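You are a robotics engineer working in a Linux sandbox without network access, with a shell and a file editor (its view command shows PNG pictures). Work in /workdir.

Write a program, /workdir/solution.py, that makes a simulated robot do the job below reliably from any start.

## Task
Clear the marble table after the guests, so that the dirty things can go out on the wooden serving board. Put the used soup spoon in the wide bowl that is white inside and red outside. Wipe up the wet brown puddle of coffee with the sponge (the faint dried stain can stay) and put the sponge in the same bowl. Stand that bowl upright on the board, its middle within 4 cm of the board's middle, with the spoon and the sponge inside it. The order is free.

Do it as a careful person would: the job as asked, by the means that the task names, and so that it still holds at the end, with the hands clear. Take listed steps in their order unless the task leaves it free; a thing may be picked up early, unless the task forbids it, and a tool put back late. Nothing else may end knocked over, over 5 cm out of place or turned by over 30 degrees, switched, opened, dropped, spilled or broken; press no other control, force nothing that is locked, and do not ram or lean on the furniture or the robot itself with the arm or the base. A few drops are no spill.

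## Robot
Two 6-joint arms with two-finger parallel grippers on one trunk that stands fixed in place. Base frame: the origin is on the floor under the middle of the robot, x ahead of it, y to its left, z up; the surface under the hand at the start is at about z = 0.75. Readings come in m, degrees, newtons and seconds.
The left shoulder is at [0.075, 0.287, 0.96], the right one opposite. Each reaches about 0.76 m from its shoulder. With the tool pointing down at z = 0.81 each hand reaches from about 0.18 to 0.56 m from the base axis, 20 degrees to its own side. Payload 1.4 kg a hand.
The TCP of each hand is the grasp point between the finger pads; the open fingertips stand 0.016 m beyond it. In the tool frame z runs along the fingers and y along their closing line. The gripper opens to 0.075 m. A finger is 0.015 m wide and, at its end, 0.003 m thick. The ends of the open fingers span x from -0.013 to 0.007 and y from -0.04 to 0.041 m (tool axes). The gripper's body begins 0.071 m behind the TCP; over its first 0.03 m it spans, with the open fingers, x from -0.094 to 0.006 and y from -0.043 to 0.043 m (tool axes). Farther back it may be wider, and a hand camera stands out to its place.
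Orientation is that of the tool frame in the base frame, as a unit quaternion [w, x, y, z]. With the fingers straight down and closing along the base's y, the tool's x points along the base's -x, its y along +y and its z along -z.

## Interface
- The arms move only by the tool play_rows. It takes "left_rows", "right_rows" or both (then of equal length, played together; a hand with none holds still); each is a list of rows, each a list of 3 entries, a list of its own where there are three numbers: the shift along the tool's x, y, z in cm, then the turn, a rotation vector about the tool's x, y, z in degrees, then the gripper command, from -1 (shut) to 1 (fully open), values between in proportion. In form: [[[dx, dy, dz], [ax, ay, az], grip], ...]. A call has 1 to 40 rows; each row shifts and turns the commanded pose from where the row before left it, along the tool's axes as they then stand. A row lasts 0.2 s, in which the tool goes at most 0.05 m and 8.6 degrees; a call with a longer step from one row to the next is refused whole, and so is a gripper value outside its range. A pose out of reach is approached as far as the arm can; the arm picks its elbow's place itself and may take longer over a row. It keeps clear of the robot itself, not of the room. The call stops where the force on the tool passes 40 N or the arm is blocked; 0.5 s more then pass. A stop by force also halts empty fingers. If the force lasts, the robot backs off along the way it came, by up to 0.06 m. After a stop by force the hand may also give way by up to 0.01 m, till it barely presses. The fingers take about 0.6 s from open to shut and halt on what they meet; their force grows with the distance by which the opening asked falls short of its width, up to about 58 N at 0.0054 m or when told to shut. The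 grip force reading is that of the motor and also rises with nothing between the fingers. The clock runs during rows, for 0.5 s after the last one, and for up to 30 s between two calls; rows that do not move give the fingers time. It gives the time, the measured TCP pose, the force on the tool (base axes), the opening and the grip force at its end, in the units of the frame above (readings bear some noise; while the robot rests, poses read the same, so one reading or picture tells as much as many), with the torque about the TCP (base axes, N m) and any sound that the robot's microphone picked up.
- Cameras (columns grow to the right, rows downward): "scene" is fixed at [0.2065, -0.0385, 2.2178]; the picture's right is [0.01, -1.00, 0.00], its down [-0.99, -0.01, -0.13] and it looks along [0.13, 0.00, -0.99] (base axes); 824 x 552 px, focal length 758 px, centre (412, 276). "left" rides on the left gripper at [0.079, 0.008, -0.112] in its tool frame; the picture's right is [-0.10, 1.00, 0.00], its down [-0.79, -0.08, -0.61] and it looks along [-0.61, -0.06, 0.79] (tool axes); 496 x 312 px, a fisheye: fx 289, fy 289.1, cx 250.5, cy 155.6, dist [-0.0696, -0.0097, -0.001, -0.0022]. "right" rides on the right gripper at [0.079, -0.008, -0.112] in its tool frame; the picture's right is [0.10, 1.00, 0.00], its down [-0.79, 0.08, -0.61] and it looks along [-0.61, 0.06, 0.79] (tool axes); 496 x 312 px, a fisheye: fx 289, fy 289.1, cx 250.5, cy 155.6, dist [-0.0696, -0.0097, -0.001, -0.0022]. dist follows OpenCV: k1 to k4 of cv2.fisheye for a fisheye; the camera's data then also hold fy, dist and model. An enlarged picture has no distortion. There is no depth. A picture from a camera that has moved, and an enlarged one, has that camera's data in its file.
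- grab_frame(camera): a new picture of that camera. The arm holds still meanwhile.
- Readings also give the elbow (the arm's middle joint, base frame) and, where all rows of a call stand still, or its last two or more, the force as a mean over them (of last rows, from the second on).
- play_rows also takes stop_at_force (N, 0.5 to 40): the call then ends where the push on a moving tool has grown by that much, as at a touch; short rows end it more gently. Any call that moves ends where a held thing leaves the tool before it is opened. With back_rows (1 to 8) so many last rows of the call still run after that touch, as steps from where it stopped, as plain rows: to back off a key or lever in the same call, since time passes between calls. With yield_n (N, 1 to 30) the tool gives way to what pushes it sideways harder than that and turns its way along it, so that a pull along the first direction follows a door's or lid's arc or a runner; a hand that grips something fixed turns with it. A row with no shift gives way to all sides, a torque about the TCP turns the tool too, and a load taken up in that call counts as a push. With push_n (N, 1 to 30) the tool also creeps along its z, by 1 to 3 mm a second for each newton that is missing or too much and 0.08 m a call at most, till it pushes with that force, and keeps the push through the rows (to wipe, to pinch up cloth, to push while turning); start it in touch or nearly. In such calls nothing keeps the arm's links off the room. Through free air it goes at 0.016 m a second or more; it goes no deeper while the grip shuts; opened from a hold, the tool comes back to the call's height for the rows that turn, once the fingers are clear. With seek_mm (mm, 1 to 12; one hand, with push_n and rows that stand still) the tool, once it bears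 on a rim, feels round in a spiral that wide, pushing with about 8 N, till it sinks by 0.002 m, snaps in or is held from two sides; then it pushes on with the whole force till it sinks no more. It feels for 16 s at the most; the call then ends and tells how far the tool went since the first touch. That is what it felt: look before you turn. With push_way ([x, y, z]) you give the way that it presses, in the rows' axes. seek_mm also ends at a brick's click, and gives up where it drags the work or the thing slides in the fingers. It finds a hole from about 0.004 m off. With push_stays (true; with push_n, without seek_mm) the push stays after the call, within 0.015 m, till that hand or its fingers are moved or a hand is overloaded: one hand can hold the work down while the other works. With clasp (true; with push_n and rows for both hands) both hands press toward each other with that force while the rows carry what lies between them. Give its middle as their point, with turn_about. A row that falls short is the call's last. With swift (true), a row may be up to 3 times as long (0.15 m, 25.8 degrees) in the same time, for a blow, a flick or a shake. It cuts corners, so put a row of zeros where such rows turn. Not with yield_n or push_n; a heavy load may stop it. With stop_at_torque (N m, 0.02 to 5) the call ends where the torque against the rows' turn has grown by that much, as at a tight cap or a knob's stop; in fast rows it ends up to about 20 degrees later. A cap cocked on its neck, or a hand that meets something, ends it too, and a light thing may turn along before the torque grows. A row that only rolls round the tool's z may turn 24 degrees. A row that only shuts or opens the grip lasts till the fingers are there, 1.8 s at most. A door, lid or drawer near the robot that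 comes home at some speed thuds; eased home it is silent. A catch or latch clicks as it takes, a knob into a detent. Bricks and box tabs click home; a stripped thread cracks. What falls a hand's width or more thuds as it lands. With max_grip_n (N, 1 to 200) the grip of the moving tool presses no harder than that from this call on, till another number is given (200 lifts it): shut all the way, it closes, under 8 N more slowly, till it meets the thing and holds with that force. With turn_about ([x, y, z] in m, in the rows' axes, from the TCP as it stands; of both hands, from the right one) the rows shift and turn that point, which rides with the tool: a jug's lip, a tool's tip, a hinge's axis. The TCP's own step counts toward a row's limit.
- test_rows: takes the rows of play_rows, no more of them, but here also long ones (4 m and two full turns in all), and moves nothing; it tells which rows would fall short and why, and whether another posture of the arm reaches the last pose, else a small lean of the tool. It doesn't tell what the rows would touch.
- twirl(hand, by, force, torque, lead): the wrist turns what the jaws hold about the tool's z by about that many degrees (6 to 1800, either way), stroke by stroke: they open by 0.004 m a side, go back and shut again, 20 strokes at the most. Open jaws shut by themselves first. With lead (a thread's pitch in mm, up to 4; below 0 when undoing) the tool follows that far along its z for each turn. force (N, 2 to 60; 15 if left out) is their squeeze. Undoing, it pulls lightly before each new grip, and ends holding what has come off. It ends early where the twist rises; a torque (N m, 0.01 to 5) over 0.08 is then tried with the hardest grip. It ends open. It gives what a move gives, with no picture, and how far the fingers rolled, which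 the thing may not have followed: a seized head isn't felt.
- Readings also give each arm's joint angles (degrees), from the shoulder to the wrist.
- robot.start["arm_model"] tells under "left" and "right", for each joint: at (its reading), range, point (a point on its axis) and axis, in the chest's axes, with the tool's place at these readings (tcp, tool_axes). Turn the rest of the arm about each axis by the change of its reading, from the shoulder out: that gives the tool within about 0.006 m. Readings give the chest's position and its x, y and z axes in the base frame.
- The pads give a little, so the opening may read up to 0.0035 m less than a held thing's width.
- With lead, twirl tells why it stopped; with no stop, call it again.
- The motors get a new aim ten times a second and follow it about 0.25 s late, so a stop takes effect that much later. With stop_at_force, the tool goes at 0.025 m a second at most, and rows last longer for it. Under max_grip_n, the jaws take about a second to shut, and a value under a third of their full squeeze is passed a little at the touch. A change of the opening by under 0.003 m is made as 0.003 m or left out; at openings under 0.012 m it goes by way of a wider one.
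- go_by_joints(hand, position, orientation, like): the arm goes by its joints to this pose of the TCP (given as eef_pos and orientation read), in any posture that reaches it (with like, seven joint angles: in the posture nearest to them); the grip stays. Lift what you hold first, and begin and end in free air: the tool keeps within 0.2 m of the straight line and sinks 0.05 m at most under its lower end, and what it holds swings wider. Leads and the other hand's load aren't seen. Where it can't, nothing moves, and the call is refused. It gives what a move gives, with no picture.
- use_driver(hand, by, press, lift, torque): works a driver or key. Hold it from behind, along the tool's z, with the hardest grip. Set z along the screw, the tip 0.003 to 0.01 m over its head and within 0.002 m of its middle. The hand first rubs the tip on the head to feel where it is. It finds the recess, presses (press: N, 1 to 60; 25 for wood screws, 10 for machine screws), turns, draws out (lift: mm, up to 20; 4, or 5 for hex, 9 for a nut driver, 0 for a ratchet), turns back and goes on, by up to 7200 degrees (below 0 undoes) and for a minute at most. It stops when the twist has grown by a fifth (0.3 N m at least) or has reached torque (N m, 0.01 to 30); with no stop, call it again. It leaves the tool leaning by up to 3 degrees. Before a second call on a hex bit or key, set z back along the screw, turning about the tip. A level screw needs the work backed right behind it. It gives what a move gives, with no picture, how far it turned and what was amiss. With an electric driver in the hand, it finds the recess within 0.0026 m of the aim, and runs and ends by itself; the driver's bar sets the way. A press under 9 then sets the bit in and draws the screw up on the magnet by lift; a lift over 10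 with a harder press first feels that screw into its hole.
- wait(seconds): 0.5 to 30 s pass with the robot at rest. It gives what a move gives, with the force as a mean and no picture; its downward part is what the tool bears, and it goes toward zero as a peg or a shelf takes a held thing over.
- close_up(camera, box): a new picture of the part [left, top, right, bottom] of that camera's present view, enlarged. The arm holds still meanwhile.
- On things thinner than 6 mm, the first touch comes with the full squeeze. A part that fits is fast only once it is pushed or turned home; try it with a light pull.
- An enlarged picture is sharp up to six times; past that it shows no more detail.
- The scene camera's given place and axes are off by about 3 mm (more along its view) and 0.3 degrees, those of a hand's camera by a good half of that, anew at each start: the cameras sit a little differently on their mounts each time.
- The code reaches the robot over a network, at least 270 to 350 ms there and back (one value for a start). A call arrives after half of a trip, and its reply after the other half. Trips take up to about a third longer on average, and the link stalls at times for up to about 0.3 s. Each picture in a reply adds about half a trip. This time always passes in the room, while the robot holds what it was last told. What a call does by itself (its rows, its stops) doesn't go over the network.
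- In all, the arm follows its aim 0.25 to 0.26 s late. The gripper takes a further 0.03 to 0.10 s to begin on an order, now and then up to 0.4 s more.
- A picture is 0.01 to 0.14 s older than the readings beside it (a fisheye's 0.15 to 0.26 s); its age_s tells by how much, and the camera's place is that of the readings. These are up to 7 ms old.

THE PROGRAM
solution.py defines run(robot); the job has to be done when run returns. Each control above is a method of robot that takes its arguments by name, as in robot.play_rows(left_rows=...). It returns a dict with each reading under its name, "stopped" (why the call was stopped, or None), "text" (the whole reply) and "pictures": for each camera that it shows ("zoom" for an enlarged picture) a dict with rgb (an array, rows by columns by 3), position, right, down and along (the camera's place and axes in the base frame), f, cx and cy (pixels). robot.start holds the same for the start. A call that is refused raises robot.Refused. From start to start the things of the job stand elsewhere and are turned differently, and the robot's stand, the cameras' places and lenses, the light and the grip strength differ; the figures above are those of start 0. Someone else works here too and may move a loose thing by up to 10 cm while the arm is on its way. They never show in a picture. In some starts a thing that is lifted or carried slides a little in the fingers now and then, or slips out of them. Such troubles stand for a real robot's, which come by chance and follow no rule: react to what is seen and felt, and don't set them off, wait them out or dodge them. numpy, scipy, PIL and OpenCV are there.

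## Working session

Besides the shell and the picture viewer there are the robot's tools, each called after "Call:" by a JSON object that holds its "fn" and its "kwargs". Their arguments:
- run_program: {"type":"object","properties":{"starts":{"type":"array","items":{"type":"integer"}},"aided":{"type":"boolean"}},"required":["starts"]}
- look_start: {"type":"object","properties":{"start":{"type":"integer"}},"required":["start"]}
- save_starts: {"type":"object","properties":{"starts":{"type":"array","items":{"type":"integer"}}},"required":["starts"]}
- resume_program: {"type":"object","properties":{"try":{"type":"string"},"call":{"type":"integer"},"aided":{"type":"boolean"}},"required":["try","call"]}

Start 0 reads:
time: 0.0
left_eef_pos: [0.2506, 0.1105, 1.026]
left_orientation: [0.003, 0.003, 1.0, 0.003]
left_ft_force: [-0.1, -0.1, 0.2]
left_ft_torque: [-0.02, -0.01, -0.04]
left_width: 0.0749
left_grip_force: 0.0
left_joint angles: [39.2, 7.2, 0.0, 86.4, 86.4, 90.4, 38.9]
left_elbow: [0.1009, 0.2658, 1.2221]
right_eef_pos: [0.2575, -0.0865, 1.0264]
right_orientation: [-0.002, -0.002, 1.0, 0.002]
right_ft_force: [0.6, -0.3, 0.1]
right_ft_torque: [0.0, 0.0, -0.04]
right_width: 0.0749
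right_grip_force: 0.1
right_joint angles: [41.3, 12.0, 0.0, 80.7, 87.3, 89.7, 41.1]
right_elbow: [0.1162, -0.2502, 1.2181]
chest position: [0.0, 0.0, 0.9599]
chest axes: [[1.0, -0.0004, 0.0], [0.0004, 1.0, 0.0], [0.0, 0.0, 1.0]]
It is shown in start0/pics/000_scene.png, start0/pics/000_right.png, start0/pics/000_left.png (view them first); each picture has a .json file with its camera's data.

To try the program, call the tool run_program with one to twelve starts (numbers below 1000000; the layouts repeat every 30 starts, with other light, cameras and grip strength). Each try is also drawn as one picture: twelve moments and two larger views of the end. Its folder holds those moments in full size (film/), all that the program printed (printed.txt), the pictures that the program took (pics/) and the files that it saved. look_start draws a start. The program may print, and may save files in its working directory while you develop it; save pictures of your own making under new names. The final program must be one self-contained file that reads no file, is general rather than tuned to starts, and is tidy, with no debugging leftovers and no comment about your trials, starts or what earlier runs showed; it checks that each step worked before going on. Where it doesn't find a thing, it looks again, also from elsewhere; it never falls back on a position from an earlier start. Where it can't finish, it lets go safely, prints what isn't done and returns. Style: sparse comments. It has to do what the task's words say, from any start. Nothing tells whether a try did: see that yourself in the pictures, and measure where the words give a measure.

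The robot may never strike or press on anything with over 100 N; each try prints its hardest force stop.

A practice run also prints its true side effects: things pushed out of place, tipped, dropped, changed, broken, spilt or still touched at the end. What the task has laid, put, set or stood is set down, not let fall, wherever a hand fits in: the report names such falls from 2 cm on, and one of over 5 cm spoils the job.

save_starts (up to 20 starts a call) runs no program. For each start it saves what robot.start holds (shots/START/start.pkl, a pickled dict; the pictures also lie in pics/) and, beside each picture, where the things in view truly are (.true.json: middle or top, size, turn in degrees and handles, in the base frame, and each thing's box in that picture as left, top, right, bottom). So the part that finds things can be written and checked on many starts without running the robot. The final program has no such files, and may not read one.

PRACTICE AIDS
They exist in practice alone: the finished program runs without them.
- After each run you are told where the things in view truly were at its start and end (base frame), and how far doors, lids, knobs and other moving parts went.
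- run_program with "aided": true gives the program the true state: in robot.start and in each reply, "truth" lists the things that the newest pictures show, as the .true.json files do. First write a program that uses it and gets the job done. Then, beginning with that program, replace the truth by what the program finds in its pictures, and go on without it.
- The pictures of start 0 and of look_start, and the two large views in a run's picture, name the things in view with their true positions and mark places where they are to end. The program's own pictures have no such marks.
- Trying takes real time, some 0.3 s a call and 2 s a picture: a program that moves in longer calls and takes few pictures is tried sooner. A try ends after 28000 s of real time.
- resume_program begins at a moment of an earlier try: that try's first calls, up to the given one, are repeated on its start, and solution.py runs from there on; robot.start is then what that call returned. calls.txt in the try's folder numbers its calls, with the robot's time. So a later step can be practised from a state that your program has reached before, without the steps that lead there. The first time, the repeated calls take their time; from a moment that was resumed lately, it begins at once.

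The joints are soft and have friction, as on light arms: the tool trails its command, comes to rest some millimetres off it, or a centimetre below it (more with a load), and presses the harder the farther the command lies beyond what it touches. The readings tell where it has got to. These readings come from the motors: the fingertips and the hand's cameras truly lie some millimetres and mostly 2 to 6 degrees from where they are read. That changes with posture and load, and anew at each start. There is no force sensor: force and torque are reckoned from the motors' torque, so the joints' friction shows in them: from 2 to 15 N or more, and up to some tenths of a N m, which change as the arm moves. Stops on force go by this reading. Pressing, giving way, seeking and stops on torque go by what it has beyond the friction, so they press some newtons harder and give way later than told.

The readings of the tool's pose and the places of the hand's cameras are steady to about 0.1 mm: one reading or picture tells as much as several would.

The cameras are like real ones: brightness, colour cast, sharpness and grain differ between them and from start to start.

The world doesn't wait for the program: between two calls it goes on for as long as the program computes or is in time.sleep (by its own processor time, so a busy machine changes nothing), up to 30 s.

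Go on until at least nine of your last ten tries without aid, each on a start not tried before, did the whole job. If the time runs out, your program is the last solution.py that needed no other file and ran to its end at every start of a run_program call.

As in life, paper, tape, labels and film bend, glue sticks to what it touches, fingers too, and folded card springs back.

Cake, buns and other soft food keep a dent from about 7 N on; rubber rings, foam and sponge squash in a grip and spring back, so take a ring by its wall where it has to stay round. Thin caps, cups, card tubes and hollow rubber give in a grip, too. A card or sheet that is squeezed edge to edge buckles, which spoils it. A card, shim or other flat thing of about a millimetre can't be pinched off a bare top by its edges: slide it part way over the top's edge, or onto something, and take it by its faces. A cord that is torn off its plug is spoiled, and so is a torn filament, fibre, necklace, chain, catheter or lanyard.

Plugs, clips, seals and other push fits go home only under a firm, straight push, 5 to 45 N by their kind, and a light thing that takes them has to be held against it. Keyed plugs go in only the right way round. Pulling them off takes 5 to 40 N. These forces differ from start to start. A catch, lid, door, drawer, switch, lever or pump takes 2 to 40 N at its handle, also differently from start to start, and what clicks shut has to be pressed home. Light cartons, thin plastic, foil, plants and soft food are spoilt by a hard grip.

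```bash
cd /workdir; ls -laR . | head -50; cat start0/pics/*.json; nproc; free -g; python3 -V; pip list 2>/dev/null
```

```text
.:
total 16
drwxr-xr-x  4 agent agent 4096 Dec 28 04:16 .
drwxr-xr-x 22 root  root  4096 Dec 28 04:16 ..
drwxr-xr-x  2 agent agent 4096 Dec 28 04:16 pics
drwxr-xr-x  3 agent agent 4096 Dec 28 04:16 start0

./pics:
total 8
drwxr-xr-x 2 agent agent 4096 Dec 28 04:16 .
drwxr-xr-x 4 agent agent 4096 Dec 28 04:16 ..

./start0:
total 12
drwxr-xr-x 3 agent agent 4096 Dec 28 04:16 .
drwxr-xr-x 4 agent agent 4096 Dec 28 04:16 ..
drwxr-xr-x 2 agent agent 4096 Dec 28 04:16 pics

./start0/pics:
total 972
drwxr-xr-x 2 agent agent   4096 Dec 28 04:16 .
drwxr-xr-x 3 agent agent   4096 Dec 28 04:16 ..
-rw-r--r-- 1 agent agent    276 Jan  1  1970 000_left.json
-rw-r--r-- 1 agent agent 219094 Jan  1  1970 000_left.png
-rw-r--r-- 1 agent agent    275 Jan  1  1970 000_right.json
-rw-r--r-- 1 agent agent 191817 Jan  1  1970 000_right.png
-rw-r--r-- 1 agent agent    195 Jan  1  1970 000_scene.json
-rw-r--r-- 1 agent agent 559939 Jan  1  1970 000_scene.png
{"position": [0.1719, 0.1175, 1.1384], "right": [0.1019, 0.9948, 0.0054], "down": [0.7842, -0.0837, 0.6147], "along": [0.612, -0.0584, -0.7887], "f": 289.0, "cx": 250.5, "cy": 155.6, "fy": 289.1, "dist": [-0.0696, -0.0097, -0.001, -0.0022], "model": "fisheye", "age_s": 0.187}{"position": [0.1788, -0.0956, 1.1389], "right": [-0.101, 0.9949, 0.0044], "down": [0.7894, 0.0775, 0.609], "along": [0.6056, 0.0649, -0.7931], "f": 289.0, "cx": 250.5, "cy": 155.6, "fy": 289.1, "dist": [-0.0696, -0.0097, -0.001, -0.0022], "model": "fisheye", "age_s": 0.229}{"position": [0.2065, -0.0385, 2.2178], "right": [0.0076, -1.0, 0.0], "down": [-0.9919, -0.0076, -0.1269], "along": [0.1269, 0.001, -0.9919], "f": 758.3, "cx": 412.0, "cy":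 276.0, "age_s": 0.104}2
               total        used        free      shared  buff/cache   available
Mem:               3           0           3           0           0           3
Swap:              0           0           0
Python 3.13.15
```

View /workdir/start0/pics/000_scene.png

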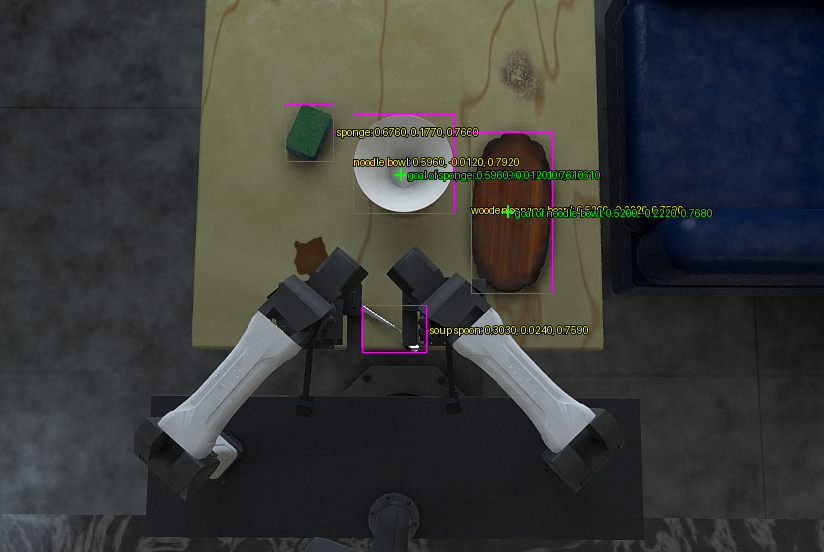

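View /workdir/start0/pics/000_right.png

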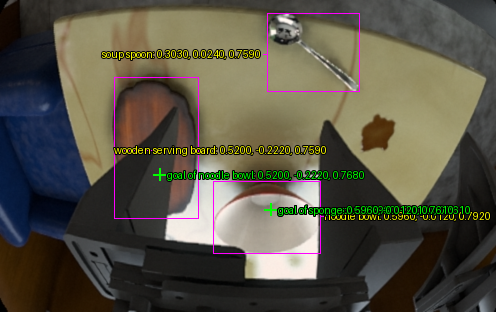

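View /workdir/start0/pics/000_left.png

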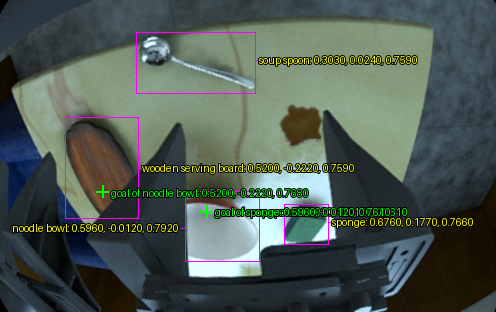

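Call:
{"fn": "save_starts", "kwargs": {"starts": [0,1,2,3,4,5,6,7,8,9,10,11,12,13,14,15,16,17,18,19]}}

```text
shots/0: start.pkl, pics/000_scene.true.json, pics/000_right.true.json, pics/000_left.true.json
shots/1: start.pkl, pics/000_scene.true.json, pics/000_right.true.json, pics/000_left.true.json
shots/2: start.pkl, pics/000_scene.true.json, pics/000_right.true.json, pics/000_left.true.json
shots/3: start.pkl, pics/000_scene.true.json, pics/000_right.true.json, pics/000_left.true.json
shots/4: start.pkl, pics/000_scene.true.json, pics/000_right.true.json, pics/000_left.true.json
shots/5: start.pkl, pics/000_scene.true.json, pics/000_right.true.json, pics/000_left.true.json
shots/6: start.pkl, pics/000_scene.true.json, pics/000_right.true.json, pics/000_left.true.json
shots/7: start.pkl, pics/000_scene.true.json, pics/000_right.true.json, pics/000_left.true.json
shots/8: start.pkl, pics/000_scene.true.json, pics/000_right.true.json, pics/000_left.true.json
shots/9: start.pkl, pics/000_scene.true.json, pics/000_right.true.json, pics/000_left.true.json
shots/10: start.pkl, pics/000_scene.true.json, pics/000_right.true.json, pics/000_left.true.json
shots/11: start.pkl, pics/000_scene.true.json, pics/000_right.true.json, pics/000_left.true.json
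shots/12: start.pkl, pics/000_scene.true.json, pics/000_right.true.json, pics/000_left.true.json
shots/13: start.pkl, pics/000_scene.true.json, pics/000_right.true.json, pics/000_left.true.json
shots/14: start.pkl, pics/000_scene.true.json, pics/000_right.true.json, pics/000_left.true.json
shots/15: start.pkl, pics/000_scene.true.json, pics/000_right.true.json, pics/000_left.true.json
shots/16: start.pkl, pics/000_scene.true.json, pics/000_right.true.json, pics/000_left.true.json
shots/17: start.pkl, pics/000_scene.true.json, pics/000_right.true.json, pics/000_left.true.json
shots/18: start.pkl, pics/000_scene.true.json, pics/000_right.true.json, pics/000_left.true.json
shots/19: start.pkl, pics/000_scene.true.json, pics/000_right.true.json, pics/000_left.true.json
```

```bash
cd /workdir; ls -R shots | head -30; python3 -c "
import numpy, scipy, cv2, PIL; print(numpy.__version__, scipy.__version__, cv2.__version__, PIL.__version__)"; python3 -c "import matplotlib"
```

```text
shots:
0
1
10
11
12
13
14
15
16
17
18
19
2
3
4
5
6
7
8
9

shots/0:
pics
start.pkl

shots/0/pics:
000_left.json
000_left.png
000_left.true.json
2.3.5 1.16.1 4.12.0 12.3.0Traceback (most recent call last):
  File "<string>", line 1, in <module>
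    import matplotlib
ModuleNotFoundError: No module named 'matplotlib'
```

```bash
cd /workdir; cat shots/0/pics/000_scene.true.json; echo; python3 -c "
import pickle
s=pickle.load(open('shots/0/start.pkl','rb'))
for k,v in s.items():
    if k=='pictures':
        for c,p in v.items(): print(c,{a:(b if a!='rgb' else b.shape) for a,b in p.items()})
    else: print(k,v)
"
mkdir -p view
python3 -c "
import cv2,numpy as np
for g in range(0,20,6):
    ims=[]
    for i in range(g,g+6):
        im=cv2.imread(f'shots/{i}/pics/000_scene.png') if i<20 else np.zeros((552,824,3),np.uint8)
        im=im[0:430,110:710].copy()
        cv2.putText(im,str(i),(5,25),0,0.9,(0,255,255),2)
        ims.append(im)
    cv2.imwrite(f'view/sheet{g}.png',np.vstack([np.hstack(ims[:3]),np.hstack(ims[3:])]))
"
```

```text
{"time_s": 0.0, "things": [{"name": "soup spoon", "centre": [0.303, 0.024, 0.759], "size": [0.177, 0.045, 0.018], "yaw": -121.0, "tilt": 0, "foot_top_z": [0.75, 0.768], "handles": [[0.316, 0.045, 0.759]], "box": [362, 305, 426, 352]}, {"name": "noodle bowl", "centre": [0.596, -0.012, 0.792], "size": [0.19, 0.187, 0.085], "yaw": 85.0, "tilt": 0, "foot_top_z": [0.75, 0.835], "box": [353, 114, 454, 213]}, {"name": "sponge", "centre": [0.676, 0.177, 0.766], "corners": [[0.706, 0.132, 0.753], [0.729, 0.188, 0.767], [0.646, 0.221, 0.779], [0.623, 0.166, 0.753]], "top_z": 0.782, "box": [285, 104, 333, 161]}, {"name": "wooden serving board", "top": [0.52, -0.222, 0.768], "size": [0.26, 0.12], "yaw": 176.0}, {"name": "wooden serving board", "centre": [0.52, -0.222, 0.759], "size": [0.32, 0.154, 0.018], "yaw": 176.0, "tilt": 0, "foot_top_z": [0.75, 0.768], "box": [471, 132, 552, 293]}]}
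stopped None
text time: 0.0
left_eef_pos: [0.2506, 0.1105, 1.026]
left_orientation: [0.003, 0.003, 1.0, 0.003]
left_ft_force: [-0.1, -0.1, 0.2]
left_ft_torque: [-0.02, -0.01, -0.04]
left_width: 0.0749
left_grip_force: 0.0
left_joint angles: [39.2, 7.2, 0.0, 86.4, 86.4, 90.4, 38.9]
left_elbow: [0.1009, 0.2658, 1.2221]
right_eef_pos: [0.2575, -0.0865, 1.0264]
right_orientation: [-0.002, -0.002, 1.0, 0.002]
right_ft_force: [0.6, -0.3, 0.1]
right_ft_torque: [0.0, 0.0, -0.04]
right_width: 0.0749
right_grip_force: 0.1
right_joint angles: [41.3, 12.0, 0.0, 80.7, 87.3, 89.7, 41.1]
right_elbow: [0.1162, -0.2502, 1.2181]
chest position: [0.0, 0.0, 0.9599]
chest axes: [[1.0, -0.0004, 0.0], [0.0004, 1.0, 0.0], [0.0, 0.0, 1.0]]
time 0.0
left_eef_pos [0.2506, 0.1105, 1.026]
left_orientation [0.003, 0.003, 1.0, 0.003]
left_ft_force [-0.1, -0.1, 0.2]
left_ft_torque [-0.02, -0.01, -0.04]
left_width 0.0749
left_grip_force 0.0
left_joint angles [39.2, 7.2, 0.0, 86.4, 86.4, 90.4, 38.9]
left_elbow [0.1009, 0.2658, 1.2221]
right_eef_pos [0.2575, -0.0865, 1.0264]
right_orientation [-0.002, -0.002, 1.0, 0.002]
right_ft_force [0.6, -0.3, 0.1]
right_ft_torque [0.0, 0.0, -0.04]
right_width 0.0749
right_grip_force 0.1
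right_joint angles [41.3, 12.0, 0.0, 80.7, 87.3, 89.7, 41.1]
right_elbow [0.1162, -0.2502, 1.2181]
chest position [0.0, 0.0, 0.9599]
chest axes [[1.0, -0.0004, 0.0], [0.0004, 1.0, 0.0], [0.0, 0.0, 1.0]]
scene {'position': array([ 0.2065, -0.0385,  2.2178]), 'right': array([ 0.0076, -1.    ,  0.    ]), 'down': array([-0.9919, -0.0076, -0.1269]), 'along': array([ 0.1269,  0.001 , -0.9919]), 'f': 758.3, 'cx': 412.0, 'cy': 276.0, 'age_s': 0.104, 'rgb': (552, 824, 3)}
right {'position': array([ 0.1788, -0.0956,  1.1389]), 'right': array([-0.101 ,  0.9949,  0.0044]), 'down': array([0.7894, 0.0775, 0.609 ]), 'along': array([ 0.6056,  0.0649, -0.7931]), 'f': 289.0, 'cx': 250.5, 'cy': 155.6, 'fy': 289.1, 'dist': array([-0.0696, -0.0097, -0.001 , -0.0022]), 'model': 'fisheye', 'age_s': 0.229, 'rgb': (312, 496, 3)}
left {'position': array([0.1719, 0.1175, 1.1384]), 'right': array([0.1019, 0.9948, 0.0054]), 'down': array([ 0.7842, -0.0837,  0.6147]), 'along': array([ 0.612 , -0.0584, -0.7887]), 'f': 289.0, 'cx': 250.5, 'cy': 155.6, 'fy': 289.1, 'dist': array([-0.0696, -0.0097, -0.001 , -0.0022]), 'model': 'fisheye', 'age_s': 0.187, 'rgb': (312, 496, 3)}
arm_model {'left': {'at': [39.2, 7.22, 0.0, 86.35, 86.4, 90.4, 38.91], 'range': [[-148.0, 173.0], [-88.0, 118.0], [0.0, 0.0], [2.0, 175.0], [-88.0, 88.0], [2.0, 178.0], [-118.0, 118.0]], 'point': [[0.06, 0.3, -0.0409], [0.0755, 0.2873, 0.0], [0.0755, 0.2873, 0.0], [0.1012, 0.2664, 0.2619], [0.2936, 0.1095, 0.3065], [0.3243, 0.0845, 0.2325], [0.2938, 0.1096, 0.1972]], 'axis': [[0.0, 0.0, -1.0], [0.632, 0.775, 0.0], [0.0, 0.0, 0.0], [0.632, 0.775, 0.0], [0.632, 0.775, 0.0], [0.775, -0.632, 0.0003], [-0.0046, -0.0052, 1.0]], 'slides': [False, False, False, False, False, False, False], 'tcp': [0.2504, 0.1105, 0.066], 'tool_axes': [[-1.0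, 0.005, -0.0046], [0.005, 1.0, 0.0052], [0.0046, 0.0052, -1.0]]}, 'right': {'at': [41.32, 12.04, 0.0, 80.68, 87.29, 89.7, 41.15], 'range': [[-148.0, 173.0], [-88.0, 118.0], [0.0, 0.0], [2.0, 175.0], [-88.0, 88.0], [2.0, 178.0], [-118.0, 118.0]], 'point': [[0.06, -0.3, -0.0409], [0.075, -0.2868, 0.0], [0.075, -0.2868, 0.0], [0.1164, -0.2504, 0.2582], [0.3023, -0.0869, 0.3065], [0.332, -0.0609, 0.2325], [0.3022, -0.0868, 0.1972]], 'axis': [[0.0, 0.0, 1.0], [-0.6603, 0.751, 0.0], [0.0, 0.0, 0.0], [-0.6603, 0.751, 0.0], [-0.6603, 0.751, 0.0], [-0.751, -0.6603, 0.0001], [-0.0036, 0.0039, -1.0]], 'slides': [False, False, False, False, False, False, False], 'tcp': [0.2577, -0.0864, 0.0664], 'tool_axes': [[-1.0, -0.0031, 0.0036], [-0.0031, 1.0, 0.0039], [-0.0036, 0.0039, -1.0]]}}
```

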